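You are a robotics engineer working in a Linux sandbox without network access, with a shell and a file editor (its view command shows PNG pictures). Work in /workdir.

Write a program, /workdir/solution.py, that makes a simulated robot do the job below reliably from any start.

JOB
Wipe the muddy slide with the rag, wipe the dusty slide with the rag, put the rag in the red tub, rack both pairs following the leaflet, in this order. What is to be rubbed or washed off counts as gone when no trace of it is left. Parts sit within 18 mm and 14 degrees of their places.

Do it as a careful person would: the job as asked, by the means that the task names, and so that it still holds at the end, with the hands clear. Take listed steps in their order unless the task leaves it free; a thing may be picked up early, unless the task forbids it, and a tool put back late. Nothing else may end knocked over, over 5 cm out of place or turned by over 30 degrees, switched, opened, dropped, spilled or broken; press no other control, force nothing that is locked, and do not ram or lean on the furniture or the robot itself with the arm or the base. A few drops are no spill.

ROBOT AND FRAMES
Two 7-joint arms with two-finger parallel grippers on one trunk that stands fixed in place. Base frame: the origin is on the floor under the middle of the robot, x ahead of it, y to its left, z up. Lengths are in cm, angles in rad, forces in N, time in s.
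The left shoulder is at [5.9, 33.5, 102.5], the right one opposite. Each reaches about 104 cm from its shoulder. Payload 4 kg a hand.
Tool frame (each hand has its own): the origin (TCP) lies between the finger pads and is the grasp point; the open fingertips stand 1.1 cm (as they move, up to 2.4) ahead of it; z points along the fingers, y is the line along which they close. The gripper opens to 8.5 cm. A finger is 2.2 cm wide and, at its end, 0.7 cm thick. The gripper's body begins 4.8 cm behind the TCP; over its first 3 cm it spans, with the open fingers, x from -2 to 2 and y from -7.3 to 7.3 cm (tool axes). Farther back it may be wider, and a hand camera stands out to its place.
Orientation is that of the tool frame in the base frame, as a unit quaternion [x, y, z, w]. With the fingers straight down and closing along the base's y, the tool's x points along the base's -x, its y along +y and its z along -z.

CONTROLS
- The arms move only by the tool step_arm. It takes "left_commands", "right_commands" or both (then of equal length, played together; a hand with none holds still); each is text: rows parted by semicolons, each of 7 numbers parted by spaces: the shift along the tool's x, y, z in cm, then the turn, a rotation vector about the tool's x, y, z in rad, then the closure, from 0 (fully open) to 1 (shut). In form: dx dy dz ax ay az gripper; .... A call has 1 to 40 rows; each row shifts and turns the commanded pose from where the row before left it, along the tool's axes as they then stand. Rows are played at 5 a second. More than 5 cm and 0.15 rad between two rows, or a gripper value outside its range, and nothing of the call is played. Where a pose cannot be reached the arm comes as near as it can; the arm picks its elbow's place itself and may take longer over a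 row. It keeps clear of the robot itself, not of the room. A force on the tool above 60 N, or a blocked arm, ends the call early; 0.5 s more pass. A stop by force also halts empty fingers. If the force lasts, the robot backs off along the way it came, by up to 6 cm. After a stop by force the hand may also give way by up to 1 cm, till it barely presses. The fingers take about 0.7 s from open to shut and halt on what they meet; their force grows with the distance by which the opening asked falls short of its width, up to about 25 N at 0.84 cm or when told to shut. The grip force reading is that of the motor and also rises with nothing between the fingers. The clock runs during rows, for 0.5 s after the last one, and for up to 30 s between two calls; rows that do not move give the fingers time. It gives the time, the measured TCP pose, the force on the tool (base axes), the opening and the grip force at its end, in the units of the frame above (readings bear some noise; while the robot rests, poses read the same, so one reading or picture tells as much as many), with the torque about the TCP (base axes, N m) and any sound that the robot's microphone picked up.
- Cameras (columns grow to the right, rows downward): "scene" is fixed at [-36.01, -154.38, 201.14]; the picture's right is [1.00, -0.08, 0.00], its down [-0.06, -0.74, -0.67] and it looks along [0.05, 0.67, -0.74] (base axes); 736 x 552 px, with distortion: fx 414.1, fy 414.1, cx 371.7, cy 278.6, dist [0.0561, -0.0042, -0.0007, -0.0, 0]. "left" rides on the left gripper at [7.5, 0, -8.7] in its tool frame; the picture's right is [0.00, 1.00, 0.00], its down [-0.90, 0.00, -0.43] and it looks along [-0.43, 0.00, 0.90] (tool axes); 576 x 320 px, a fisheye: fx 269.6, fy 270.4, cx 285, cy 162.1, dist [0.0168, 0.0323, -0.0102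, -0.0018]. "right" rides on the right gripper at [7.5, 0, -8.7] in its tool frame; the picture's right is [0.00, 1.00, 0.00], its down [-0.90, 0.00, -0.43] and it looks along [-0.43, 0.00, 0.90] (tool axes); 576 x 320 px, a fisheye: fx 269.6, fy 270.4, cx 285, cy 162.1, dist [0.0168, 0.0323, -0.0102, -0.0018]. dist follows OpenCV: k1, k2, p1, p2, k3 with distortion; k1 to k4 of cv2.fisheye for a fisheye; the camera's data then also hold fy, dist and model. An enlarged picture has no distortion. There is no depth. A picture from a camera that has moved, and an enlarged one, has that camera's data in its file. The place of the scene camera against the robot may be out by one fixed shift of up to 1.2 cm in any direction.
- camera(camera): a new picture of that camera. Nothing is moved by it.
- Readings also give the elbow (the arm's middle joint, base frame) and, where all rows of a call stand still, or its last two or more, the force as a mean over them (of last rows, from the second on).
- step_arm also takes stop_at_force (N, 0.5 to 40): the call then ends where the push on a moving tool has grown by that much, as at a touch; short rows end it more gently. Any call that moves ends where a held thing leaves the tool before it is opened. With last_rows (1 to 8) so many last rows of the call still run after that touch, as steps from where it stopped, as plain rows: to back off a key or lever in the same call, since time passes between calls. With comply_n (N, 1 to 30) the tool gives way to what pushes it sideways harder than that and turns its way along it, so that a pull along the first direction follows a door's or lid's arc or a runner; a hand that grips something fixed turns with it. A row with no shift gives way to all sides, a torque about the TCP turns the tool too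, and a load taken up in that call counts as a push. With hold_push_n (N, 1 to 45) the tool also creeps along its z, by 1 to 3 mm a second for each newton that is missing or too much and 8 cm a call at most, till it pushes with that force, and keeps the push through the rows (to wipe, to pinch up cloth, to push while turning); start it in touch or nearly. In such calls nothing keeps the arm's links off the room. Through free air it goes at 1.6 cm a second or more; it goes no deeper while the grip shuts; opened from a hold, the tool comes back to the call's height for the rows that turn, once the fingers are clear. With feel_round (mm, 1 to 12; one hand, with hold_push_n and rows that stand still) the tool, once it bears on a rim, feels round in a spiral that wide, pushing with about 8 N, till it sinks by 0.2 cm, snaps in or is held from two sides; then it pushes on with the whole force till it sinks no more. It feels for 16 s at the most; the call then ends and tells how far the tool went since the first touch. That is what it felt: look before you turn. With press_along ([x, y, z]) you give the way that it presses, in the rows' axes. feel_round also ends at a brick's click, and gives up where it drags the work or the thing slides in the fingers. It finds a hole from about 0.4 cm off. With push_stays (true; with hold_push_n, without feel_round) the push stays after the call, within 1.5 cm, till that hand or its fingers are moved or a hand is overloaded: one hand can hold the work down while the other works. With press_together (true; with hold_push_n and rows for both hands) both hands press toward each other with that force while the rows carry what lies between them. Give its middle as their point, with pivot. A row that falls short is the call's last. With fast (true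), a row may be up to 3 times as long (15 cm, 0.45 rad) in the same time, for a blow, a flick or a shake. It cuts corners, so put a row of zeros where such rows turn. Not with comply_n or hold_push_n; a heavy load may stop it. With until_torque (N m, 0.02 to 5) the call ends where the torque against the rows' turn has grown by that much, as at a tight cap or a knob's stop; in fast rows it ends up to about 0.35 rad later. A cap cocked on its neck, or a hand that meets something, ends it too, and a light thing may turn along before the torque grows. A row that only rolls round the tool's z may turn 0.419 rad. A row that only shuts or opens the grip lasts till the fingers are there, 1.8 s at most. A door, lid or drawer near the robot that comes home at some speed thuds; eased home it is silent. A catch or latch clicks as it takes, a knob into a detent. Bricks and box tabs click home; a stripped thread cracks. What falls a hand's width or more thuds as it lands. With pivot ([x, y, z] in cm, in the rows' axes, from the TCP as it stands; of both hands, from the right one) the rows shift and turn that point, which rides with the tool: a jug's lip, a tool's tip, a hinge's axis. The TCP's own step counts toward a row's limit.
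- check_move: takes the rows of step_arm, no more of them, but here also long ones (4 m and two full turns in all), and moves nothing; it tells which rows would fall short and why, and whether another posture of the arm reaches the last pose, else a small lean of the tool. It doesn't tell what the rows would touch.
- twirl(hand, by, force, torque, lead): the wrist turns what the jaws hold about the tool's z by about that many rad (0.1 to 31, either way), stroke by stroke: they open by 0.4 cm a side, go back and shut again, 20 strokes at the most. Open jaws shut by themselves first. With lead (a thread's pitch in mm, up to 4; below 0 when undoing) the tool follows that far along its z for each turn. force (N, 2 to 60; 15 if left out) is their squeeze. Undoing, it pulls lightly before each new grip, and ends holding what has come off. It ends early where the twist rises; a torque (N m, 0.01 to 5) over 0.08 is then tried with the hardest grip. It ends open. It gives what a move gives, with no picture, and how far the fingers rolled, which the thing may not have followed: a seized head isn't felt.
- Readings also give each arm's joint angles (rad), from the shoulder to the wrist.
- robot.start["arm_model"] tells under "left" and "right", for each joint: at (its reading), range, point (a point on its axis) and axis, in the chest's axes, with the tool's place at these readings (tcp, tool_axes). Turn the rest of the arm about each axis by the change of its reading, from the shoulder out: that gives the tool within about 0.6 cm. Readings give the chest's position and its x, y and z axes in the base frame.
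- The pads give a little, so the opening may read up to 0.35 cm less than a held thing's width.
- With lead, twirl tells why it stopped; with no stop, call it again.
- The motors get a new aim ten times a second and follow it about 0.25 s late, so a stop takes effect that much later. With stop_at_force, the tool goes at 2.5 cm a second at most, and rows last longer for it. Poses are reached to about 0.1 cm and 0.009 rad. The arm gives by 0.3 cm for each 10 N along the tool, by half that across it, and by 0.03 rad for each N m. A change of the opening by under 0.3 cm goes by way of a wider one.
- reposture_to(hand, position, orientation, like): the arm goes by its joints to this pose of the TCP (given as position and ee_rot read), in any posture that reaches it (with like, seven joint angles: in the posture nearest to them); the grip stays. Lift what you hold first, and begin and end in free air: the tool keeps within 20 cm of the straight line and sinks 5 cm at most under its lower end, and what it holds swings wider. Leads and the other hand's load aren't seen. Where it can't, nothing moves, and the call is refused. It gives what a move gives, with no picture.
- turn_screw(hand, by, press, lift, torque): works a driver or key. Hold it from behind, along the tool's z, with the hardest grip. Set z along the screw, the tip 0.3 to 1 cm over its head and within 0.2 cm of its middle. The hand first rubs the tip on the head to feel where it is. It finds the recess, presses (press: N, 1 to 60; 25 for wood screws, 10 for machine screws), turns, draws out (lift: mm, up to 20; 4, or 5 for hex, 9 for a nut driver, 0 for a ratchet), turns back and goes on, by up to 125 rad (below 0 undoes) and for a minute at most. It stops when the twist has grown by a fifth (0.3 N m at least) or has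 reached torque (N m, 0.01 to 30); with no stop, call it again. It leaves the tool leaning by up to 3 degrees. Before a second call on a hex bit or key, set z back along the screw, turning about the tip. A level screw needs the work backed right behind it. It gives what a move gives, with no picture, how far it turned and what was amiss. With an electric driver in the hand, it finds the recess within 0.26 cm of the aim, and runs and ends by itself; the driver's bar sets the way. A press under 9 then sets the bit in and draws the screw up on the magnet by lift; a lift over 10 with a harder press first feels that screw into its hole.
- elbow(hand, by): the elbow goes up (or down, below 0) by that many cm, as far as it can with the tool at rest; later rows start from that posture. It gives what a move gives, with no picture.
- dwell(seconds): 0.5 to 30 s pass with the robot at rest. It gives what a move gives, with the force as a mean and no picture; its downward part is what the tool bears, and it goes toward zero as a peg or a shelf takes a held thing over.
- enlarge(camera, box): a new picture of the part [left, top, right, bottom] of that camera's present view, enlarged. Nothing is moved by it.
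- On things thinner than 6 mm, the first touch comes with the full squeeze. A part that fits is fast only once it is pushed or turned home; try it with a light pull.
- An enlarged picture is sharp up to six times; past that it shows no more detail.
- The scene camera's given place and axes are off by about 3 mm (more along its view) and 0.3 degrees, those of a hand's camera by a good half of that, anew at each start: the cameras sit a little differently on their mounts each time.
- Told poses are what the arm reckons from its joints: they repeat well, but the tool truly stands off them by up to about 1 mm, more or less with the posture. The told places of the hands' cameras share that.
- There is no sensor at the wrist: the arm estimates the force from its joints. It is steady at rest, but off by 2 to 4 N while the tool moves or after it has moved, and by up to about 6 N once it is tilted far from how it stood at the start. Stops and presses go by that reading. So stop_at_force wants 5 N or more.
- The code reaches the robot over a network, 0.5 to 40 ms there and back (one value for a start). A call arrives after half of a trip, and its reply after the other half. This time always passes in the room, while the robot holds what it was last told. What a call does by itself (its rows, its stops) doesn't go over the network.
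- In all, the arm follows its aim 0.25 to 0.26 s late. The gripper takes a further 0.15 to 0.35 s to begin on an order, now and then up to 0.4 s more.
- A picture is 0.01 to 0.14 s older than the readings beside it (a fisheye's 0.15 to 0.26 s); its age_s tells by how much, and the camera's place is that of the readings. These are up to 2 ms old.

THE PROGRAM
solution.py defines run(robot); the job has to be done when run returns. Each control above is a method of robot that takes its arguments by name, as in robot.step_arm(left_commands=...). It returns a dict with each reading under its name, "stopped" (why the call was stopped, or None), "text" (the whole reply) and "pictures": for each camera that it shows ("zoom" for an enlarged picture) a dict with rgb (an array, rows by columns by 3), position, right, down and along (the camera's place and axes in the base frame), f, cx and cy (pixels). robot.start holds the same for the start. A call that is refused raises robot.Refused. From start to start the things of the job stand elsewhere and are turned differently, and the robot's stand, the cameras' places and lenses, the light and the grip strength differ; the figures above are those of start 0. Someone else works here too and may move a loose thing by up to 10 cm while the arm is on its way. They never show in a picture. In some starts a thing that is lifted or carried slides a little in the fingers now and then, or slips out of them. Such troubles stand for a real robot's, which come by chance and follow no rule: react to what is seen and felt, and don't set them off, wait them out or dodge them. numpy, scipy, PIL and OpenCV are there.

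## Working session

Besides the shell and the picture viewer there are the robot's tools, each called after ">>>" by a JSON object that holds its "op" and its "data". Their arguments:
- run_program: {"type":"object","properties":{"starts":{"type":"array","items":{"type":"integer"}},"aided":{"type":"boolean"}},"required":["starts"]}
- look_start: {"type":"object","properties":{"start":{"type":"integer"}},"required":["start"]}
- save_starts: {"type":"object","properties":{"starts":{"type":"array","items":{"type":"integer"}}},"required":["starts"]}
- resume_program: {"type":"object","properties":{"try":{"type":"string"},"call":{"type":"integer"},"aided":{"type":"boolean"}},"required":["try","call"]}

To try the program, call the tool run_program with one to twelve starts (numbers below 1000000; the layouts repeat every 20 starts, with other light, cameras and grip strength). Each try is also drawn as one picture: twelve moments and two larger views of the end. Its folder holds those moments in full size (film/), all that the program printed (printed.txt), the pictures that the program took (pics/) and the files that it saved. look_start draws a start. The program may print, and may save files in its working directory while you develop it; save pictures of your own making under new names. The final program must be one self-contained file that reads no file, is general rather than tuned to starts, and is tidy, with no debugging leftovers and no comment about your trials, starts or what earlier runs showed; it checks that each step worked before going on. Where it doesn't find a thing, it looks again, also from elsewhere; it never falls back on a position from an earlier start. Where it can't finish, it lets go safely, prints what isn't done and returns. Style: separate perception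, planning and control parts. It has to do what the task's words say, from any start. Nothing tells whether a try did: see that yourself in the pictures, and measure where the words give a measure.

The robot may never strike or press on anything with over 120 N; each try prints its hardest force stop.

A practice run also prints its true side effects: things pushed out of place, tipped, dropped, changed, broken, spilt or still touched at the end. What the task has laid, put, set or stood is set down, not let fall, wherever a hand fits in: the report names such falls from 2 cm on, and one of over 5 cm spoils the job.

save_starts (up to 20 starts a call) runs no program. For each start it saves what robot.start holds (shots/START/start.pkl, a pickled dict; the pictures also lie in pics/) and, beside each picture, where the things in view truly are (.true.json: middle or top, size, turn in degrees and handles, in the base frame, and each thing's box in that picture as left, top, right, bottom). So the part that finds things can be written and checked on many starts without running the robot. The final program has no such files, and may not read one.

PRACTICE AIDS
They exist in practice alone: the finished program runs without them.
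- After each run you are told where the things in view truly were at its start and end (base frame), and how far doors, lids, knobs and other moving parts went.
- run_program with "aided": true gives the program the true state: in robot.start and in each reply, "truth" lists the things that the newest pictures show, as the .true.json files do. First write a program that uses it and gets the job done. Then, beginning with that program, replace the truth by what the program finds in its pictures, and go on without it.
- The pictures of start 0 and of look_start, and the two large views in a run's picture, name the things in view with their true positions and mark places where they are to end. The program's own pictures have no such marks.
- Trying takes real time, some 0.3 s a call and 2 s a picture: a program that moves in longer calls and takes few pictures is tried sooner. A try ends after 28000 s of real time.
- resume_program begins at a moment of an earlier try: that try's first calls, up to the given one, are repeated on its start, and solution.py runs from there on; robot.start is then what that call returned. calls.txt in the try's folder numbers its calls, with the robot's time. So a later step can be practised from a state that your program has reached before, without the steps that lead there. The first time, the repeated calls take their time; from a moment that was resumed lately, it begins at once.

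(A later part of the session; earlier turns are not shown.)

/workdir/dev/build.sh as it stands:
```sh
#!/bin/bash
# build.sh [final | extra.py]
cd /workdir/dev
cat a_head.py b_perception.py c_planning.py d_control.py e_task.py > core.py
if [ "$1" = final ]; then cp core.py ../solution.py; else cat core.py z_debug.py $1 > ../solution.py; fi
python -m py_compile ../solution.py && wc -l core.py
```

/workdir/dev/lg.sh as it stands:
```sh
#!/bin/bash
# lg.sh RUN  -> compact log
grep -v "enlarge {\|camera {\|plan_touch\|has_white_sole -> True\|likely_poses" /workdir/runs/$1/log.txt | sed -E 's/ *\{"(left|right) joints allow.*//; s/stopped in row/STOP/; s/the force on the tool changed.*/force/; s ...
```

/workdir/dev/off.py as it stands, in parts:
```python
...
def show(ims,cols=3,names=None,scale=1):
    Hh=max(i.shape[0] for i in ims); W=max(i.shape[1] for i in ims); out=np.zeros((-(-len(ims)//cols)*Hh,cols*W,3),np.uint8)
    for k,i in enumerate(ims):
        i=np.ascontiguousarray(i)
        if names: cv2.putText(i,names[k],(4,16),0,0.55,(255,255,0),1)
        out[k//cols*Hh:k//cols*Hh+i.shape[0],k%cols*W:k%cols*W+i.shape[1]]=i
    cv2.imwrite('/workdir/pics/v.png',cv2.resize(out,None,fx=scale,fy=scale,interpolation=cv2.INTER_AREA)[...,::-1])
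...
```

```bash
cd /workdir/dev; ./lg.sh 019_start46 | grep -B10 -A8 "left the tool" | cut -c1-190 | tail -32; echo ==== 55;  ./lg.sh 019_start55 | grep -E ">> |DROPPED|TRUTH|plan_detour ->" | grep -v check_stand | tail -42 | cut -c1-120
```

```text
140 t238 move/_dropping l 5 (46.29,2.25,84.30 y-175.1 s5) F [-0.1, -0.4, 1.0] w 7.91 0.0 
141 t240 lower/_dropping l 9 (46.31,2.07,81.17 y-175.1 s5) F [0.2, -1.6, 2.2] w 7.91 0.1 
 lower -> -0.11
 align -> [right clog (42.78,1.62,74.00 y-175.0 s0) m0.72 s0.94 c0.93 ERR [-0.42 -0.28 -0.05] 0.0 tilt 0]
143 t243 lower/_dropping l 11 (46.24,2.12,76.84 y-175.1 s5) F [0.6, -0.2, 1.5] w 7.91 0.0 
 lower -> 0.06
 TRUTH right clog [43.2, 1.6, 76.6] -175.0 0 
144 t245 set_fingers/_dropping l 4 (46.25,2.14,76.86 y-175.1 s5) F [1.2, -0.3, 0.9] w 5.77 35.0 
 TRUTH rag [45.6, -14.1, 74.6] None None 76.5
 TRUTH right clog [46.3, -1.2, 76.6] -129.0 0 
146 t249 move/_dropping l 23 (45.00,1.79,81.36 y-105.2 s1) F [1.2, 1.9, 3.6] w 0.0 25.0 STOP 16 (left hand): the held thing left the tool; the commanded pose is now the measured one {'stoppe
147 t250 set_fingers/_dropping l 4 (45.00,1.79,81.36 y-105.2 s1) F [1.5, 2.0, 3.6] w 0.0 24.9 
148 t251 move/_dropping l 6 (44.98,1.68,82.28 y-105.4 s1) F [1.0, 2.3, -0.4] w 0.0 27.1 STOP 3 (left hand): the held thing left the tool; the commanded pose is now the measured one {'stopped
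149 t253 move/_dropping l 6 (45.10,1.68,88.99 y-105.4 s1) F [0.9, 0.7, 0.0] w 0.0 27.0 
 >> rack . 4
 >> survey . (right clog)
150 t257 move/_dropping l 17 (56.45,5.05,111.87 y0.1 s12) F [0.0, 0.2, 1.5] w 8.5 0.1 
 identify -> [right clog (46.52,-1.02,74.00 y-128.6 s0) m0.94 s0.91 c0.92 ERR [ 0.22 0.18 -0.05] 0.4 tilt 0]
 survey -> None
153 t266 move/_dropping l 7 (41.04,-1.03,95.40 y0.1 s12) F [0.5, 0.2, 2.2] w 8.5 0.2 
 identify -> [right clog (46.34,-1.06,74.00 y-128.9 s0) m0.93 s0.93 c0.91 ERR [ 0.04 0.14 -0.05] 0.1 tilt 0]
==== 55
 TRUTH left slide [72.7, 16.0, 84.9] 0.0 0 
 TRUTH left slide [74.7, 16.0, 84.9] 0.0 0 
 TRUTH left slide [74.9, 16.0, 81.4] 0.0 0 
 >> rack . 2
 TRUTH right slide [56.4, 27.6, 77.7] -74.0 0 
 TRUTH right slide [56.3, 28.9, 76.8] -74.0 0 
DROPPED at row 9 of 21
 >> rack . 2
 >> survey . (right slide)
 TRUTH right slide [72.9, 7.7, 90.9] 0.0 1 
 TRUTH right slide [74.7, 7.7, 90.8] 1.0 1 
 TRUTH right slide [74.9, 7.8, 81.4] 1.0 0 
 >> rack . 3
 TRUTH left clog [56.3, 0.0, 82.5] 6.0 2 
 TRUTH left clog [66.2, -0.9, 81.2] 1.0 0 
DROPPED at row 39 of 42
 >> rack . 3
 >> survey . (left clog)
 TRUTH left clog [73.1, -0.8, 84.5] -2.0 1 
 TRUTH left clog [74.8, -0.8, 84.5] -3.0 1 
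 TRUTH left clog [74.9, -0.8, 81.2] -3.0 0 
 >> rack . 4
 TRUTH right clog [56.2, -10.2, 83.0] -29.0 11 
 TRUTH right clog [56.6, -11.0, 77.2] 27.0 91 
DROPPED at row 36 of 43
 >> rack . 4
 >> survey . (right clog)
 >> survey . (right clog)
 >> plan_detour . [right clog (54.59,-9.02,77.20 y-152.4 s90) m0.70 s0.89 c0.98 ERR [-0.84 -0.29 -0. ] -179.4 tilt 91] (
 plan_detour -> transfer right (1.42,-0.91,2.50 y-175.0 s90) w5.00 o7.2 c-2.06
 >> rack . 4
 >> plan_detour . [right clog (55.39,-8.74,77.20 y27.2 s90) m0.80 s0.98 c1.00 ERR [-0.05 -0. -0. ] 0.2 tilt 91] (left, r
 plan_detour -> transfer right (1.07,0.98,2.50 y10.0 s90) w5.00 o7.2 c-2.18
 TRUTH right clog [53.9, -10.1, 81.9] 1.0 40 
 TRUTH right clog [53.9, -10.3, 78.0] 1.0 40 
 TRUTH right clog [53.9, -9.8, 77.9] 2.0 34 
 TRUTH right clog [53.8, -6.8, 76.6] 7.0 0 
 >> rack . 4
 >> survey . (right clog)
 TRUTH right clog [73.0, -8.6, 84.4] 1.0 1 
 TRUTH right clog [74.9, -8.7, 84.4] 1.0 1 
 TRUTH right clog [75.2, -8.7, 81.3] 2.0 1 
```

```bash
cd /workdir/dev; ./build.sh final; cd ..; grep -n -i "truth\|open(\|pickle\|debug\|trial\|todo\|start [0-9]" solution.py; grep -c "print(" solution.py; md5sum solution.py
```

```text
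1632 core.py
577:        trials = positions[view.sample(shape.cue, positions[:, None] + probes @ rotation.T).mean(1) > 0.4]
578:        scores = colour_scores(view, shape, rotation, trials)
580:            best = trials[np.argmax(scores)]
582:            scores[np.linalg.norm(trials - best, axis=1) < 4.0] = 0.0
608:        trials = guess.apply(lattice(np.arange(-4, 4.1, 0.5), np.arange(-1, 1.1, 0.5), 0))
609:        best = trials[np.argmax(colour_scores(view, shoe, rotation, trials))]
3
3cdeb65f242aa2b98493a6e13c882434  solution.py
```

>>> {"op": "run_program", "data": {"starts": [1100,2201,3302,4403,5504,6605,7706,8807,9908,11009,12110,13211]}}

```text
start 1100: the program ran to its end; ended at 413 s after 224 calls; force stops 0; side effects: none; picture: runs/020_start1100/film.png
truly, at the start (base frame, cm): rag middle [60.2, -28.6, 74.6], its own corners [[49.7, -19.5, 74.1], [50.0, -37.3, 74.1], [70.9, -33.2, 74.1], [70.1, -23.1, 74.1]], 74% lying open; muddy slide middle [59.0, -3.8, 76.8], turned -6.0 degrees; dusty slide middle [59.2, 19.9, 76.8], turned -86.0 degrees; tub top [81.5, -32.0, 74.4], turned -90.0 degrees; left small clog middle [59.9, 5.9, 76.6], turned 177.0 degrees; right small clog middle [60.5, -15.4, 76.6], turned -174.0 degrees; bamboo slat middle [60.7, -44.9, 74.4], turned -90.0 degrees; bamboo slat middle [60.7, -50.2, 74.4], turned -90.0 degrees; bamboo post middle [77.0, -47.6, 82.9], turned -90.0 degrees; red tub middle [81.5, -32.0, 76.0], turned -90.0 degrees
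truly, at the end (base frame, cm): rag middle [82.1, -30.4, 76.2], its own corners [[74.9, -26.2, 75.1], [79.1, -35.3, 74.6], [87.3, -34.8, 74.5], [83.9, -28.0, 75.0]], 36% lying open; muddy slide middle [79.7, 11.5, 81.4], turned -3.0 degrees; dusty slide middle [79.9, 3.0, 81.4], turned -1.0 degrees; tub top [81.5, -32.0, 74.4], turned -90.0 degrees; left small clog middle [80.1, -5.4, 81.2], turned -1.0 degrees; right small clog middle [79.4, -13.2, 81.2], turned 4.0 degrees; bamboo slat middle [60.7, -44.9, 74.4], turned -90.0 degrees; bamboo slat middle [60.7, -50.2, 74.4], turned -90.0 degrees; bamboo slat middle [60.8, -55.5, 74.4], turned -90.0 degrees; bamboo slat middle [60.9, -60.8, 74.4], turned -90.0 degrees; bamboo post middle [77.0, -47.6, 82.9], turned -90.0 degrees; bamboo post middle [77.0, -53.2, 82.9], turned -90.0 degrees; bamboo slat middle [61.0, -66.1, 74.4], turned -90.0 degrees; bamboo post middle [77.0, -58.8, 82.9], turned -90.0 degrees; bamboo post middle [77.0, -64.4, 82.9], turned -90.0 degrees; right sandal sole middle [77.5, 48.2, 75.4], turned 0.0 degrees
While trying to rack the left clog: the left clog is no longer under the fingers
While trying to rack the left clog: the left clog has moved
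While trying to rack the left clog: the left clog met something on its way down
The job is done.

start 2201: the program ran to its end; ended at 308 s after 162 calls; force stops 0; side effects: none; picture: runs/020_start2201/film.png
truly, at the start (base frame, cm): rag middle [55.2, -28.6, 74.6], its own corners [[44.7, -19.5, 74.1], [45.0, -37.3, 74.1], [65.9, -33.2, 74.1], [65.1, -23.1, 74.1]], 74% lying open; muddy slide middle [52.0, -3.3, 76.8], turned 3.0 degrees; dusty slide middle [54.8, 16.8, 76.8], turned -1.0 degrees; tub top [76.5, -32.0, 74.4], turned -90.0 degrees; left small clog middle [55.8, 7.1, 76.6], turned 177.0 degrees; right small clog middle [55.5, -14.5, 76.6], turned 180.0 degrees; bamboo slat middle [55.6, -44.9, 74.4], turned -90.0 degrees; bamboo sandal stand middle [76.0, -1.5, 79.0], turned -90.0 degrees; red tub middle [76.5, -32.0, 76.0], turned -90.0 degrees; bamboo post middle [72.0, -47.6, 82.9], turned -90.0 degrees; bamboo slat middle [55.7, -50.2, 74.4], turned -90.0 degrees
truly, at the end (base frame, cm): rag middle [77.2, -33.2, 76.1], its own corners [[68.9, -30.4, 76.3], [72.4, -33.1, 74.5], [79.5, -38.0, 74.5], [80.6, -31.2, 74.7]], 32% lying open; muddy slide middle [74.8, 10.9, 81.4], turned 0.0 degrees; dusty slide middle [74.6, 2.7, 81.4], turned 0.0 degrees; tub top [76.5, -32.0, 74.4], turned -90.0 degrees; left small clog middle [74.2, -5.7, 81.2], turned -2.0 degrees; right small clog middle [74.6, -13.6, 81.2], turned 1.0 degrees; bamboo slat middle [55.6, -44.9, 74.4], turned -90.0 degrees; bamboo slat middle [55.7, -50.2, 74.4], turned -90.0 degrees; bamboo post middle [72.0, -47.6, 82.9], turned -90.0 degrees; bamboo slat middle [55.8, -55.5, 74.4], turned -90.0 degrees; bamboo post middle [72.0, -53.2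, 82.9], turned -90.0 degrees; bamboo slat middle [55.9, -60.8, 74.4], turned -90.0 degrees; bamboo post middle [72.0, -58.8, 82.9], turned -90.0 degrees; heel cushion middle [67.0, 31.3, 74.4], turned 90.0 degrees; bamboo slat middle [56.0, -66.1, 74.4], turned -90.0 degrees; right sandal sole middle [72.5, 48.2, 75.4], turned 0.0 degrees
The job is done.

start 3302: the program ran to its end; ended at 330 s after 174 calls; force stops 0; side effects: none; picture: runs/020_start3302/film.png
truly, at the start (base frame, cm): rag middle [50.2, -18.6, 74.6], its own corners [[39.7, -9.5, 74.1], [40.0, -27.3, 74.1], [60.9, -23.2, 74.1], [60.1, -13.1, 74.1]], 74% lying open; muddy slide middle [49.3, 6.0, 76.8], turned 3.0 degrees; dusty slide middle [47.2, 26.0, 76.8], turned -2.0 degrees; tub top [71.5, -22.0, 74.4], turned -90.0 degrees; left small clog middle [48.8, 15.9, 76.6], turned -179.0 degrees; right small clog middle [51.0, -2.6, 76.6], turned -180.0 degrees; bamboo slat middle [50.7, -34.9, 74.4], turned -90.0 degrees; bamboo post middle [67.0, -37.6, 82.9], turned -90.0 degrees; red tub middle [71.5, -22.0, 76.0], turned -90.0 degrees; heel cushion middle [62.0, 41.3, 74.4], turned 90.0 degrees; bamboo slat middle [50.7, -40.2, 74.4], turned -90.0 degrees; bamboo sandal stand middle [71.0, 8.5, 79.0], turned -90.0 degrees
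truly, at the end (base frame, cm): rag middle [71.6, -21.7, 76.1], its own corners [[67.1, -23.0, 74.5], [63.9, -25.4, 75.2], [71.8, -25.7, 74.5], [75.3, -18.0, 74.6]], 34% lying open; muddy slide middle [69.9, 20.6, 81.4], turned 0.0 degrees; dusty slide middle [69.7, 12.7, 81.4], turned 1.0 degrees; tub top [71.5, -22.0, 74.4], turned -90.0 degrees; left small clog middle [69.7, 4.3, 81.2], turned -1.0 degrees; right small clog middle [69.8, -3.6, 81.2], turned 0.0 degrees; bamboo post middle [67.0, -43.2, 82.9], turned -90.0 degrees; bamboo post middle [67.0, -48.8, 82.9], turned -90.0 degrees; bamboo post middle [67.0, -37.6, 82.9], turned -90.0 degrees; bamboo slat middle [50.8, -45.5, 74.4], turned -90.0 degrees; bamboo slat middle [50.7, -40.2, 74.4], turned -90.0 degrees; bamboo post middle [67.0, -54.4, 82.9], turned -90.0 degrees; bamboo slat middle [50.9, -50.8, 74.4], turned -90.0 degrees; bamboo slat middle [50.7, -34.9, 74.4], turned -90.0 degrees; bamboo slat middle [51.0, -56.1, 74.4], turned -90.0 degrees; heel cushion middle [62.0, 41.3, 74.4], turned 90.0 degrees
While trying to rack the right slide: the right slide is no longer under the fingers
While trying to rack the right slide: the right slide has moved
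The job is done.

start 4403: the program ran to its end; ended at 324 s after 168 calls; force stops 0; side effects: none; picture: runs/020_start4403/film.png
truly, at the start (base frame, cm): rag middle [55.2, -23.6, 74.6], its own corners [[44.7, -14.5, 74.1], [45.0, -32.3, 74.1], [65.9, -28.2, 74.1], [65.1, -18.1, 74.1]], 74% lying open; muddy slide middle [55.7, 1.9, 76.8], turned -1.0 degrees; dusty slide middle [55.1, 21.9, 76.8], turned 0.0 degrees; tub top [76.5, -27.0, 74.4], turned -90.0 degrees; left small clog middle [52.1, 11.8, 76.6], turned -173.0 degrees; right small clog middle [52.6, -8.9, 76.6], turned -171.0 degrees; bamboo slat middle [55.6, -39.9, 74.4], turned -90.0 degrees; bamboo post middle [72.0, -42.6, 82.9], turned -90.0 degrees; red tub middle [76.5, -27.0, 76.0], turned -90.0 degrees; bamboo slat middle [55.7, -45.2, 74.4], turned -90.0 degrees; bamboo post middle [72.0, -48.2, 82.9], turned -90.0 degrees; bamboo sandal stand middle [76.0, 3.5, 79.0], turned -90.0 degrees; bamboo slat middle [55.8, -50.5, 74.4], turned -90.0 degrees
truly, at the end (base frame, cm): rag middle [77.4, -26.9, 76.5], its own corners [[72.9, -23.2, 74.6], [70.7, -30.4, 74.8], [80.6, -32.5, 74.8], [80.6, -24.3, 75.0]], 32% lying open; muddy slide middle [74.9, 15.9, 81.4], turned 0.0 degrees; dusty slide middle [74.6, 7.5, 81.4], turned 1.0 degrees; tub top [76.5, -27.0, 74.4], turned -90.0 degrees; left small clog middle [74.8, -0.8, 81.2], turned 0.0 degrees; right small clog middle [74.8, -8.7, 81.2], turned 0.0 degrees; bamboo slat middle [55.7, -45.2, 74.4], turned -90.0 degrees; bamboo slat middle [55.6, -39.9, 74.4], turned -90.0 degrees; bamboo slat middle [55.8, -50.5, 74.4], turned -90.0 degrees; bamboo post middle [72.0, -42.6, 82.9], turned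 -90.0 degrees; bamboo post middle [72.0, -48.2, 82.9], turned -90.0 degrees; bamboo slat middle [55.9, -55.8, 74.4], turned -90.0 degrees; bamboo post middle [72.0, -53.8, 82.9], turned -90.0 degrees; bamboo slat middle [56.0, -61.1, 74.4], turned -90.0 degrees; bamboo post middle [72.0, -59.4, 82.9], turned -90.0 degrees; heel cushion middle [67.0, 36.3, 74.4], turned 90.0 degrees
The job is done.

start 5504: the program ran to its end; ended at 329 s after 166 calls; force stops 0; side effects: none; picture: runs/020_start5504/film.png
truly, at the start (base frame, cm): rag middle [45.2, -23.6, 74.6], its own corners [[34.7, -14.5, 74.1], [35.0, -32.3, 74.1], [55.9, -28.2, 74.1], [55.1, -18.1, 74.1]], 74% lying open; muddy slide middle [42.7, 1.6, 76.8], turned 2.0 degrees; dusty slide middle [42.0, 21.6, 76.8], turned -1.0 degrees; tub top [66.5, -27.0, 74.4], turned -90.0 degrees; left small clog middle [42.7, 12.3, 76.6], turned 178.0 degrees; right small clog middle [44.1, -8.6, 76.6], turned -175.0 degrees; heel cushion middle [57.0, 36.3, 74.4], turned 90.0 degrees; ball cushion middle [64.5, 36.3, 74.4], turned 90.0 degrees; right footbed middle [62.6, 43.8, 74.4], turned 0.0 degrees; bamboo sandal stand middle [66.0, 3.5, 79.0], turned -90.0 degrees
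truly, at the end (base frame, cm): rag middle [66.9, -28.2, 76.0], its own corners [[65.7, -29.5, 75.0], [64.5, -35.1, 75.4], [69.0, -34.7, 74.8], [70.0, -23.7, 74.7]], 36% lying open; muddy slide middle [64.5, 16.2, 81.4], turned 0.0 degrees; dusty slide middle [65.0, 7.6, 81.4], turned 0.0 degrees; tub top [66.5, -27.0, 74.4], turned -90.0 degrees; left small clog middle [64.9, -0.5, 81.2], turned 0.0 degrees; right small clog middle [65.2, -8.4, 81.2], turned 0.0 degrees; bamboo post middle [62.0, -42.6, 82.9], turned -90.0 degrees; bamboo post middle [62.0, -48.2, 82.9], turned -90.0 degrees; bamboo post middle [62.0, -53.8, 82.9], turned -90.0 degrees; bamboo post middle [62.0, -59.4, 82.9], turned -90.0 degrees; bamboo slat middle [45.7, -45.2, 74.4], turned -90.0 degrees; bamboo slat middle [45.6, -39.9, 74.4], turned -90.0 degrees; bamboo slat middle [45.8, -50.5, 74.4], turned -90.0 degrees; heel cushion middle [57.0, 36.3, 74.4], turned 90.0 degrees; bamboo slat middle [45.9, -55.8, 74.4], turned -90.0 degrees; post holder middle [62.0, -51.0, 75.2], turned -90.0 degrees
The job is done.

start 6605: the program ran to its end; ended at 360 s after 195 calls; force stops 0; side effects: none; picture: runs/020_start6605/film.png
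truly, at the start (base frame, cm): rag middle [45.2, -23.6, 74.6], its own corners [[34.7, -14.5, 74.1], [35.0, -32.3, 74.1], [55.9, -28.2, 74.1], [55.1, -18.1, 74.1]], 74% lying open; muddy slide middle [45.4, 0.1, 76.8], turned -2.0 degrees; dusty slide middle [43.2, 20.9, 76.8], turned 7.0 degrees; tub top [66.5, -27.0, 74.4], turned -90.0 degrees; left small clog middle [43.7, 9.9, 76.6], turned -178.0 degrees; right small clog middle [41.6, -9.2, 76.6], turned -178.0 degrees; bamboo post middle [62.0, -42.6, 82.9], turned -90.0 degrees; heel cushion middle [57.0, 36.3, 74.4], turned 90.0 degrees; bamboo slat middle [45.7, -39.9, 74.4], turned -90.0 degrees; red tub middle [66.5, -27.0, 76.0], turned -90.0 degrees; bamboo sandal stand middle [66.0, 3.5, 79.0], turned -90.0 degrees
truly, at the end (base frame, cm): rag middle [66.7, -27.1, 76.5], its own corners [[61.3, -26.1, 75.6], [60.9, -33.2, 74.7], [73.4, -28.0, 74.5], [70.7, -23.0, 74.7]], 32% lying open; muddy slide middle [64.8, 15.8, 81.4], turned 0.0 degrees; dusty slide middle [65.3, 7.8, 81.4], turned 1.0 degrees; tub top [66.5, -27.0, 74.4], turned -90.0 degrees; left small clog middle [64.6, -0.8, 81.2], turned 0.0 degrees; right small clog middle [64.9, -8.9, 81.2], turned 0.0 degrees; bamboo post middle [62.0, -42.6, 82.9], turned -90.0 degrees; bamboo post middle [62.0, -48.2, 82.9], turned -90.0 degrees; bamboo post middle [62.0, -53.8, 82.9], turned -90.0 degrees; bamboo post middle [62.0, -59.4, 82.9], turned -90.0 degrees; bamboo slat middle [45.7, -45.2, 74.4], turned -90.0 degrees; bamboo slat middle [45.7, -39.9, 74.4], turned -90.0 degrees; bamboo slat middle [45.8, -50.5, 74.4], turned -90.0 degrees; heel cushion middle [57.0, 36.3, 74.4], turned 90.0 degrees; bamboo slat middle [45.9,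 -55.8, 74.4], turned -90.0 degrees; post holder middle [62.0, -51.0, 75.2], turned -90.0 degrees
While trying to rack the left slide: the shoe slipped out of the left hand
While trying to rack the left slide: the left slide is no longer under the fingers
While trying to rack the left slide: the left slide has moved
The job is done.

start 7706: the program ran to its end; ended at 372 s after 204 calls; force stops 0; side effects: none; picture: runs/020_start7706/film.png
truly, at the start (base frame, cm): rag middle [45.2, -13.6, 74.6], its own corners [[34.7, -4.5, 74.1], [35.0, -22.3, 74.1], [55.9, -18.2, 74.1], [55.1, -8.1, 74.1]], 74% lying open; muddy slide middle [44.6, 11.7, 76.8], turned -3.0 degrees; dusty slide middle [44.2, 31.3, 76.8], turned -3.0 degrees; tub top [66.5, -17.0, 74.4], turned -90.0 degrees; left small clog middle [44.0, 21.5, 76.6], turned 179.0 degrees; right small clog middle [43.2, 1.9, 76.6], turned -174.0 degrees; heel cushion middle [57.0, 46.3, 74.4], turned 90.0 degrees; ball cushion middle [64.5, 46.3, 74.4], turned 90.0 degrees; right footbed middle [62.6, 53.8, 74.4], turned 0.0 degrees; red tub middle [66.5, -17.0, 76.0], turned -90.0 degrees; bamboo slat middle [45.6, -29.9, 74.4], turned -90.0 degrees; bamboo post middle [62.0, -32.6, 82.9], turned -90.0 degrees; heel cup middle [76.3, 47.8, 76.5], turned 0.0 degrees; bamboo sandal stand middle [66.0, 13.5, 79.0], turned -90.0 degrees; right sandal sole middle [62.5, 63.2, 75.4], turned 0.0 degrees; bamboo slat middle [45.7, -35.2, 74.4], turned -90.0 degrees
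truly, at the end (base frame, cm): rag middle [66.3, -17.1, 76.2], its own corners [[60.7, -15.4, 74.8], [61.1, -19.3, 74.7], [70.9, -18.1, 74.5], [67.7, -12.1, 74.7]], 30% lying open; muddy slide middle [64.8, 25.8, 81.4], turned -1.0 degrees; dusty slide middle [64.9, 17.8, 81.4], turned 1.0 degrees; tub top [66.5, -17.0, 74.4], turned -90.0 degrees; left small clog middle [64.6, 9.3, 81.2], turned 0.0 degrees; right small clog middle [64.9, 1.4, 81.2], turned 1.0 degrees; bamboo post middle [62.0, -43.8, 82.9], turned -90.0 degrees; bamboo post middle [62.0, -49.4, 82.9], turned -90.0 degrees; bamboo post middle [62.0, -38.2, 82.9], turned -90.0 degrees; bamboo post middle [62.0, -32.6, 82.9], turned -90.0 degrees; bamboo slat middle [45.9, -45.8, 74.4], turned -90.0 degrees; bamboo slat middle [45.8, -40.5, 74.4], turned -90.0 degrees; heel cushion middle [57.0, 46.3, 74.4], turned 90.0 degrees; bamboo slat middle [46.0, -51.1, 74.4], turned -90.0 degrees; bamboo slat middle [45.7, -35.2, 74.4], turned -90.0 degrees; post holder middle [62.0, -41.0, 75.2], turned -90.0 degrees
While trying to rack the left slide: the shoe slipped out of the left hand
While trying to rack the left slide: the shoe slipped out of the left hand
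The job is done.

start 8807: the program ran to its end; ended at 396 s after 224 calls; force stops 0; side effects: none; picture: runs/020_start8807/film.png
truly, at the start (base frame, cm): rag middle [55.2, -18.6, 74.6], its own corners [[44.7, -9.5, 74.1], [45.0, -27.3, 74.1], [65.9, -23.2, 74.1], [65.1, -13.1, 74.1]], 74% lying open; muddy slide middle [55.0, 5.7, 76.8], turned 4.0 degrees; dusty slide middle [55.9, 26.5, 76.8], turned -2.0 degrees; tub top [76.5, -22.0, 74.4], turned -90.0 degrees; left small clog middle [53.9, 14.9, 76.6], turned -178.0 degrees; right small clog middle [53.5, -5.3, 76.6], turned -180.0 degrees; bamboo slat middle [55.7, -34.9, 74.4], turned -90.0 degrees; bamboo post middle [72.0, -37.6, 82.9], turned -90.0 degrees; red tub middle [76.5, -22.0, 76.0], turned -90.0 degrees; bamboo slat middle [55.7, -40.2, 74.4], turned -90.0 degrees; bamboo post middle [72.0, -43.2, 82.9], turned -90.0 degrees; bamboo sandal stand middle [76.0, 8.5, 79.0], turned -90.0 degrees; bamboo slat middle [55.8, -45.5, 74.4], turned -90.0 degrees; heel cushion middle [67.0, 41.3, 74.4], turned 90.0 degrees; bamboo post middle [72.0, -48.8, 82.9], turned -90.0 degrees
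truly, at the end (base frame, cm): rag middle [77.3, -23.9, 76.1], its own corners [[68.9, -18.6, 74.5], [72.0, -27.9, 74.8], [82.2, -24.9, 74.5], [82.2, -20.0, 74.5]], 32% lying open; muddy slide middle [74.7, 20.6, 81.4], turned 1.0 degrees; dusty slide middle [74.7, 12.5, 81.4], turned 1.0 degrees; tub top [76.5, -22.0, 74.4], turned -90.0 degrees; left small clog middle [75.0, 4.0, 81.2], turned 0.0 degrees; right small clog middle [75.1, -3.9, 81.2], turned 2.0 degrees; bamboo slat middle [55.8, -45.5, 74.4], turned -90.0 degrees; bamboo slat middle [55.7, -40.2, 74.4], turned -90.0 degrees; bamboo slat middle [55.9, -50.8, 74.4], turned -90.0 degrees; bamboo slat middle [55.7, -34.9, 74.4], turned -90.0 degrees; bamboo post middle [72.0, -43.2, 82.9], turned -90.0 degrees; bamboo post middle [72.0, -48.8, 82.9], turned -90.0 degrees; bamboo slat middle [56.0, -56.1, 74.4], turned -90.0 degrees; bamboo post middle [72.0, -37.6, 82.9], turned -90.0 degrees; bamboo post middle [72.0, -54.4, 82.9], turned -90.0 degrees; heel cushion middle [67.0, 41.3, 74.4], turned 90.0 degrees
While trying to rack the left slide: the shoe slipped out of the left hand
While trying to rack the left clog: the shoe slipped out of the left hand
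The job is done.

start 9908: the program ran to its end; ended at 343 s after 184 calls; force stops 0; side effects: none; picture: runs/020_start9908/film.png
truly, at the start (base frame, cm): rag middle [50.2, -13.6, 74.6], its own corners [[39.7, -4.5, 74.1], [40.0, -22.3, 74.1], [60.9, -18.2, 74.1], [60.1, -8.1, 74.1]], 74% lying open; muddy slide middle [49.9, 10.0, 76.8], turned 0.0 degrees; dusty slide middle [42.3, 36.8, 76.8], turned -21.0 degrees; tub top [71.5, -17.0, 74.4], turned -90.0 degrees; left small clog middle [50.0, 19.8, 76.6], turned 179.0 degrees; right small clog middle [48.1, 0.5, 76.6], turned -175.0 degrees; bamboo slat middle [50.6, -29.9, 74.4], turned -90.0 degrees; heel cushion middle [62.0, 46.3, 74.4], turned 90.0 degrees
truly, at the end (base frame, cm): rag middle [72.6, -15.9, 76.4], its own corners [[71.3, -11.2, 76.1], [67.4, -18.5, 74.7], [77.1, -13.2, 74.5], [74.3, -16.2, 74.6]], 29% lying open; muddy slide middle [69.9, 25.9, 81.4], turned 0.0 degrees; dusty slide middle [69.9, 17.8, 81.4], turned 3.0 degrees; tub top [71.5, -17.0, 74.4], turned -90.0 degrees; left small clog middle [69.6, 9.1, 81.2], turned -2.0 degrees; right small clog middle [69.8, 1.3, 81.2], turned 0.0 degrees; bamboo post middle [67.0, -43.8, 82.9], turned -90.0 degrees; bamboo post middle [67.0, -49.4, 82.9], turned -90.0 degrees; bamboo post middle [67.0, -38.2, 82.9], turned -90.0 degrees; bamboo slat middle [50.9, -45.8, 74.4], turned -90.0 degrees; bamboo slat middle [50.8, -40.5, 74.4], turned -90.0 degrees; bamboo slat middle [51.0, -51.1, 74.4], turned -90.0 degrees; bamboo post middle [67.0, -32.6, 82.9], turned -90.0 degrees; bamboo slat middle [50.7, -35.2, 74.4], turned -90.0 degrees; heel cushion middle [62.0, 46.3, 74.4], turned 90.0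 degrees; bamboo slat middle [50.6, -29.9, 74.4], turned -90.0 degrees
While trying to rack the left slide: the shoe slipped out of the left hand
The job is done.

start 11009: the program ran to its end; ended at 344 s after 180 calls; force stops 0; side effects: none; picture: runs/020_start11009/film.png
truly, at the start (base frame, cm): rag middle [55.2, -8.6, 74.6], its own corners [[44.7, 0.5, 74.1], [45.0, -17.3, 74.1], [65.9, -13.2, 74.1], [65.1, -3.1, 74.1]], 74% lying open; muddy slide middle [53.6, 15.5, 76.8], turned 0.0 degrees; dusty slide middle [55.8, 36.0, 76.8], turned -5.0 degrees; tub top [76.5, -12.0, 74.4], turned -90.0 degrees; left small clog middle [51.6, 24.6, 76.6], turned -177.0 degrees; right small clog middle [54.3, 6.5, 76.6], turned 178.0 degrees; bamboo slat middle [55.6, -24.9, 74.4], turned -90.0 degrees; bamboo slat middle [55.7, -30.2, 74.4], turned -90.0 degrees; bamboo post middle [72.0, -27.6, 82.9], turned -90.0 degrees
truly, at the end (base frame, cm): rag middle [76.5, -12.7, 76.2], its own corners [[74.6, -8.2, 74.5], [70.7, -10.1, 74.5], [76.0, -18.4, 74.5], [80.8, -14.6, 74.5]], 34% lying open; muddy slide middle [74.8, 30.6, 81.4], turned 0.0 degrees; dusty slide middle [74.7, 22.4, 81.4], turned 3.0 degrees; tub top [76.5, -12.0, 74.4], turned -90.0 degrees; left small clog middle [74.2, 13.9, 81.2], turned -3.0 degrees; right small clog middle [74.6, 6.0, 81.2], turned -1.0 degrees; bamboo slat middle [56.0, -46.1, 74.4], turned -90.0 degrees; bamboo slat middle [55.9, -40.8, 74.4], turned -90.0 degrees; bamboo slat middle [55.8, -35.5, 74.4], turned -90.0 degrees; bamboo post middle [72.0, -44.4, 82.9], turned -90.0 degrees; bamboo post middle [72.0, -38.8, 82.9], turned -90.0 degrees; bamboo slat middle [55.7, -30.2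, 74.4], turned -90.0 degrees; bamboo post middle [72.0, -33.2, 82.9], turned -90.0 degrees; top rail middle [49.7, -66.5, 75.5], turned -90.0 degrees; bamboo slat middle [55.6, -24.9, 74.4], turned -90.0 degrees; bamboo post middle [72.0, -27.6, 82.9], turned -90.0 degrees
While trying to rack the left slide: the shoe slipped out of the left hand
The job is done.

start 12110: the program ran to its end; ended at 346 s after 177 calls; force stops 0; side effects: none; picture: runs/020_start12110/film.png
truly, at the start (base frame, cm): rag middle [50.2, -13.6, 74.6], its own corners [[39.7, -4.5, 74.1], [40.0, -22.3, 74.1], [60.9, -18.2, 74.1], [60.1, -8.1, 74.1]], 74% lying open; muddy slide middle [48.2, 11.5, 76.8], turned 1.0 degrees; dusty slide middle [48.6, 34.3, 76.8], turned 159.0 degrees; tub top [71.5, -17.0, 74.4], turned -90.0 degrees; left small clog middle [48.0, 20.9, 76.6], turned 178.0 degrees; right small clog middle [50.7, 2.2, 76.6], turned -177.0 degrees; heel cushion middle [62.0, 46.3, 74.4], turned 90.0 degrees; ball cushion middle [69.5, 46.3, 74.4], turned 90.0 degrees; right footbed middle [67.6, 53.8, 74.4], turned 0.0 degrees; right sandal sole middle [67.5, 63.2, 75.4], turned 0.0 degrees; bamboo slat middle [50.6, -29.9, 74.4], turned -90.0 degrees
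truly, at the end (base frame, cm): rag middle [71.5, -18.4, 76.3], its own corners [[67.4, -16.3, 75.3], [69.0, -19.9, 75.1], [71.7, -22.3, 74.5], [77.0, -15.4, 74.5]], 36% lying open; muddy slide middle [69.8, 25.4, 81.4], turned 0.0 degrees; dusty slide middle [69.7, 17.4, 81.4], turned 0.0 degrees; tub top [71.5, -17.0, 74.4], turned -90.0 degrees; left small clog middle [70.0, 8.8, 81.2], turned -1.0 degrees; right small clog middle [70.0, 1.0, 81.2], turned 1.0 degrees; bamboo post middle [67.0, -43.8, 82.9], turned -90.0 degrees; bamboo post middle [67.0, -49.4, 82.9], turned -90.0 degrees; bamboo post middle [67.0, -38.2, 82.9], turned -90.0 degrees; bamboo slat middle [50.9, -45.8, 74.4], turned -90.0 degrees; bamboo slat middle [50.8, -40.5, 74.4], turned -90.0 degrees; bamboo slat middle [51.0, -51.1, 74.4], turned -90.0 degrees; bamboo post middle [67.0, -32.6, 82.9], turned -90.0 degrees; bamboo slat middle [50.7, -35.2, 74.4], turned -90.0 degrees; heel cushion middle [62.0, 46.3, 74.4], turned 90.0 degrees; bamboo slat middle [50.6, -29.9, 74.4], turned -90.0 degrees
While trying to rack the right slide: the right slide is no longer under the fingers
While trying to rack the right slide: the right slide has moved
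The job is done.

start 13211: the program ran to its end; ended at 376 s after 206 calls; force stops 0; side effects: none; picture: runs/020_start13211/film.png
truly, at the start (base frame, cm): rag middle [50.2, -28.6, 74.6], its own corners [[39.7, -19.5, 74.1], [40.0, -37.3, 74.1], [60.9, -33.2, 74.1], [60.1, -23.1, 74.1]], 74% lying open; muddy slide middle [50.1, -4.0, 76.8], turned 0.0 degrees; dusty slide middle [44.3, 20.0, 76.8], turned -70.0 degrees; tub top [71.5, -32.0, 74.4], turned -90.0 degrees; left small clog middle [48.3, 4.8, 76.6], turned 176.0 degrees; right small clog middle [49.5, -14.4, 76.6], turned -178.0 degrees; heel cushion middle [62.0, 31.3, 74.4], turned 90.0 degrees
truly, at the end (base frame, cm): rag middle [72.3, -32.3, 76.1], its own corners [[65.1, -31.4, 74.5], [72.2, -34.2, 74.5], [74.8, -37.2, 74.5], [75.6, -29.2, 74.6]], 40% lying open; muddy slide middle [69.7, 11.1, 81.4], turned -2.0 degrees; dusty slide middle [70.0, 3.0, 81.4], turned 3.0 degrees; tub top [71.5, -32.0, 74.4], turned -90.0 degrees; left small clog middle [70.0, -5.5, 81.2], turned 0.0 degrees; right small clog middle [70.0, -13.5, 81.2], turned 0.0 degrees; bamboo post middle [67.0, -47.6, 82.9], turned -90.0 degrees; bamboo slat middle [50.7, -44.9, 74.4], turned -90.0 degrees; bamboo post middle [67.0, -53.2, 82.9], turned -90.0 degrees; bamboo slat middle [50.7, -50.2, 74.4], turned -90.0 degrees; bamboo slat middle [50.8, -55.5, 74.4], turned -90.0 degrees; bamboo post middle [67.0, -58.8, 82.9], turned -90.0 degrees; bamboo slat middle [50.9, -60.8, 74.4], turned -90.0 degrees; right sandal sole middle [67.5, 48.2, 75.4], turned 0.0 degrees; bamboo post middle [67.0, -64.4, 82.9], turned -90.0 degrees; heel cushion middle [62.0, 31.3, 74.4], turned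 90.0 degrees
While trying to rack the left clog: the shoe slipped out of the right hand
While trying to rack the left clog: the shoe slipped out of the right hand
The job is done.
```

```bash
cd /workdir/runs; ls 020_start1100 020_start1100/pics | head -20; sed -n 118,175p 020_start1100/calls.txt | cut -c1-170; for s in 6605 7706 8807 9908 11009 13211; do echo == $s; grep -n "left the tool" 020_start$s/calls.txt | cut -c1-220; done
```

```text
020_start1100:
calls.txt
film
film.png
pics
printed.txt
solution.py

020_start1100/pics:
000_left.json
000_left.png
000_right.json
000_right.png
000_scene.json
000_scene.png
001_left.json
001_left.png
002_right.json
002_right.png
010_left.json
118 226.6 s step_arm
119 226.6 s enlarge
120 233.1 s step_arm
121 235.2 s step_arm
122 235.2 s camera
123 236.9 s step_arm
124 243.7 s step_arm
125 243.7 s enlarge
126 244.1 s camera
127 245.7 s enlarge
128 247.4 s step_arm
129 247.4 s enlarge
130 247.8 s enlarge
131 251.7 s step_arm
132 253.9 s step_arm
133 253.9 s enlarge
134 256.1 s step_arm
135 261.4 s step_arm
136 263.5 s step_arm
137 263.5 s camera
138 266.3 s step_arm
139 268.2 s step_arm
140 268.2 s camera
141 275.1 s step_arm
142 275.2 s camera
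143 276.3 s step_arm
144 277.4 s step_arm
145 283.7 s step_arm
146 284.8 s step_arm
147 286.3 s step_arm
148 288.0 s step_arm
149 289.1 s step_arm
150 294.8 s step_arm
151 294.8 s camera
152 298.9 s enlarge
153 301.1 s step_arm
154 301.1 s enlarge
155 301.6 s enlarge
156 303.9 s step_arm
157 303.9 s enlarge
158 304.1 s enlarge
159 304.5 s enlarge
160 308.6 s step_arm
161 311.2 s step_arm
162 311.2 s enlarge
163 313.0 s step_arm
164 318.1 s step_arm
165 320.2 s step_arm
166 320.2 s camera
167 323.2 s step_arm
168 325.1 s step_arm
169 325.1 s camera
170 333.4 s step_arm
171 333.4 s camera
172 334.6 s step_arm
173 337.1 s step_arm
174 338.8 s step_arm
175 340.7 s step_arm
== 6605
== 7706
== 8807
== 9908
== 11009
== 13211
```

```bash
cd /workdir/dev; ls ../runs/020_start1100/pics/*.png | sed 's/.*\///' | tr '\n' ' ' | cut -c700-1400; cat > t27.py <<'E'
from off import *
import sys
r=sys.argv[1]; ims=[];names=[]
for n in sys.argv[2:]:
    for f in glob.glob(f'/workdir/runs/{r}/pics/{int(n):03d}_*.png'):
        ims.append(cv2.imread(f)[...,::-1]); names.append(f.split('/')[-1])
show(ims,3,names)
E
python t27.py 020_start1100 129 133 137 140 142 151 152 154 157
```

```text
55_left.png 156_zoom.png 158_zoom.png 159_zoom.png 162_zoom.png 167_right.png 170_right.png 172_right.png 183_right.png 184_zoom.png 186_zoom.png 187_zoom.png 189_zoom.png 190_zoom.png 191_zoom.png 195_zoom.png 199_left.png 202_left.png 205_left.png 211_zoom.png 212_zoom.png 213_zoom.png 216_zoom.png 220_right.png 223_right.png 225_right.png 232_zoom.png 233_zoom.png 234_zoom.png 235_zoom.png 237_zoom.png 240_right.png 243_right.png 246_right.png 252_zoom.png 253_zoom.png 254_zoom.png 255_zoom.png 256_zoom.png 258_zoom.png 259_right.png 
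```

View /workdir/pics/v.png

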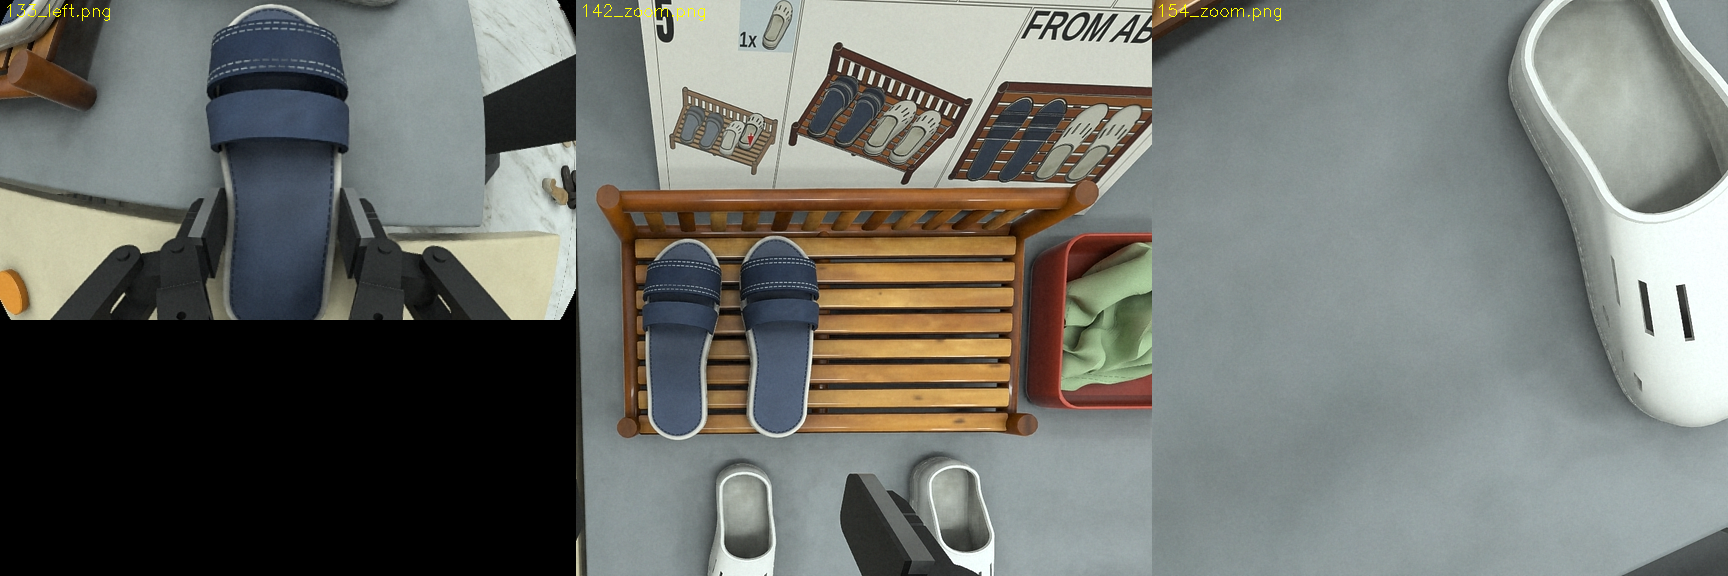

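```bash
cd /workdir/dev; python t27.py 020_start1100 167 170 172 183 162 184
```

```text
(no output)
```

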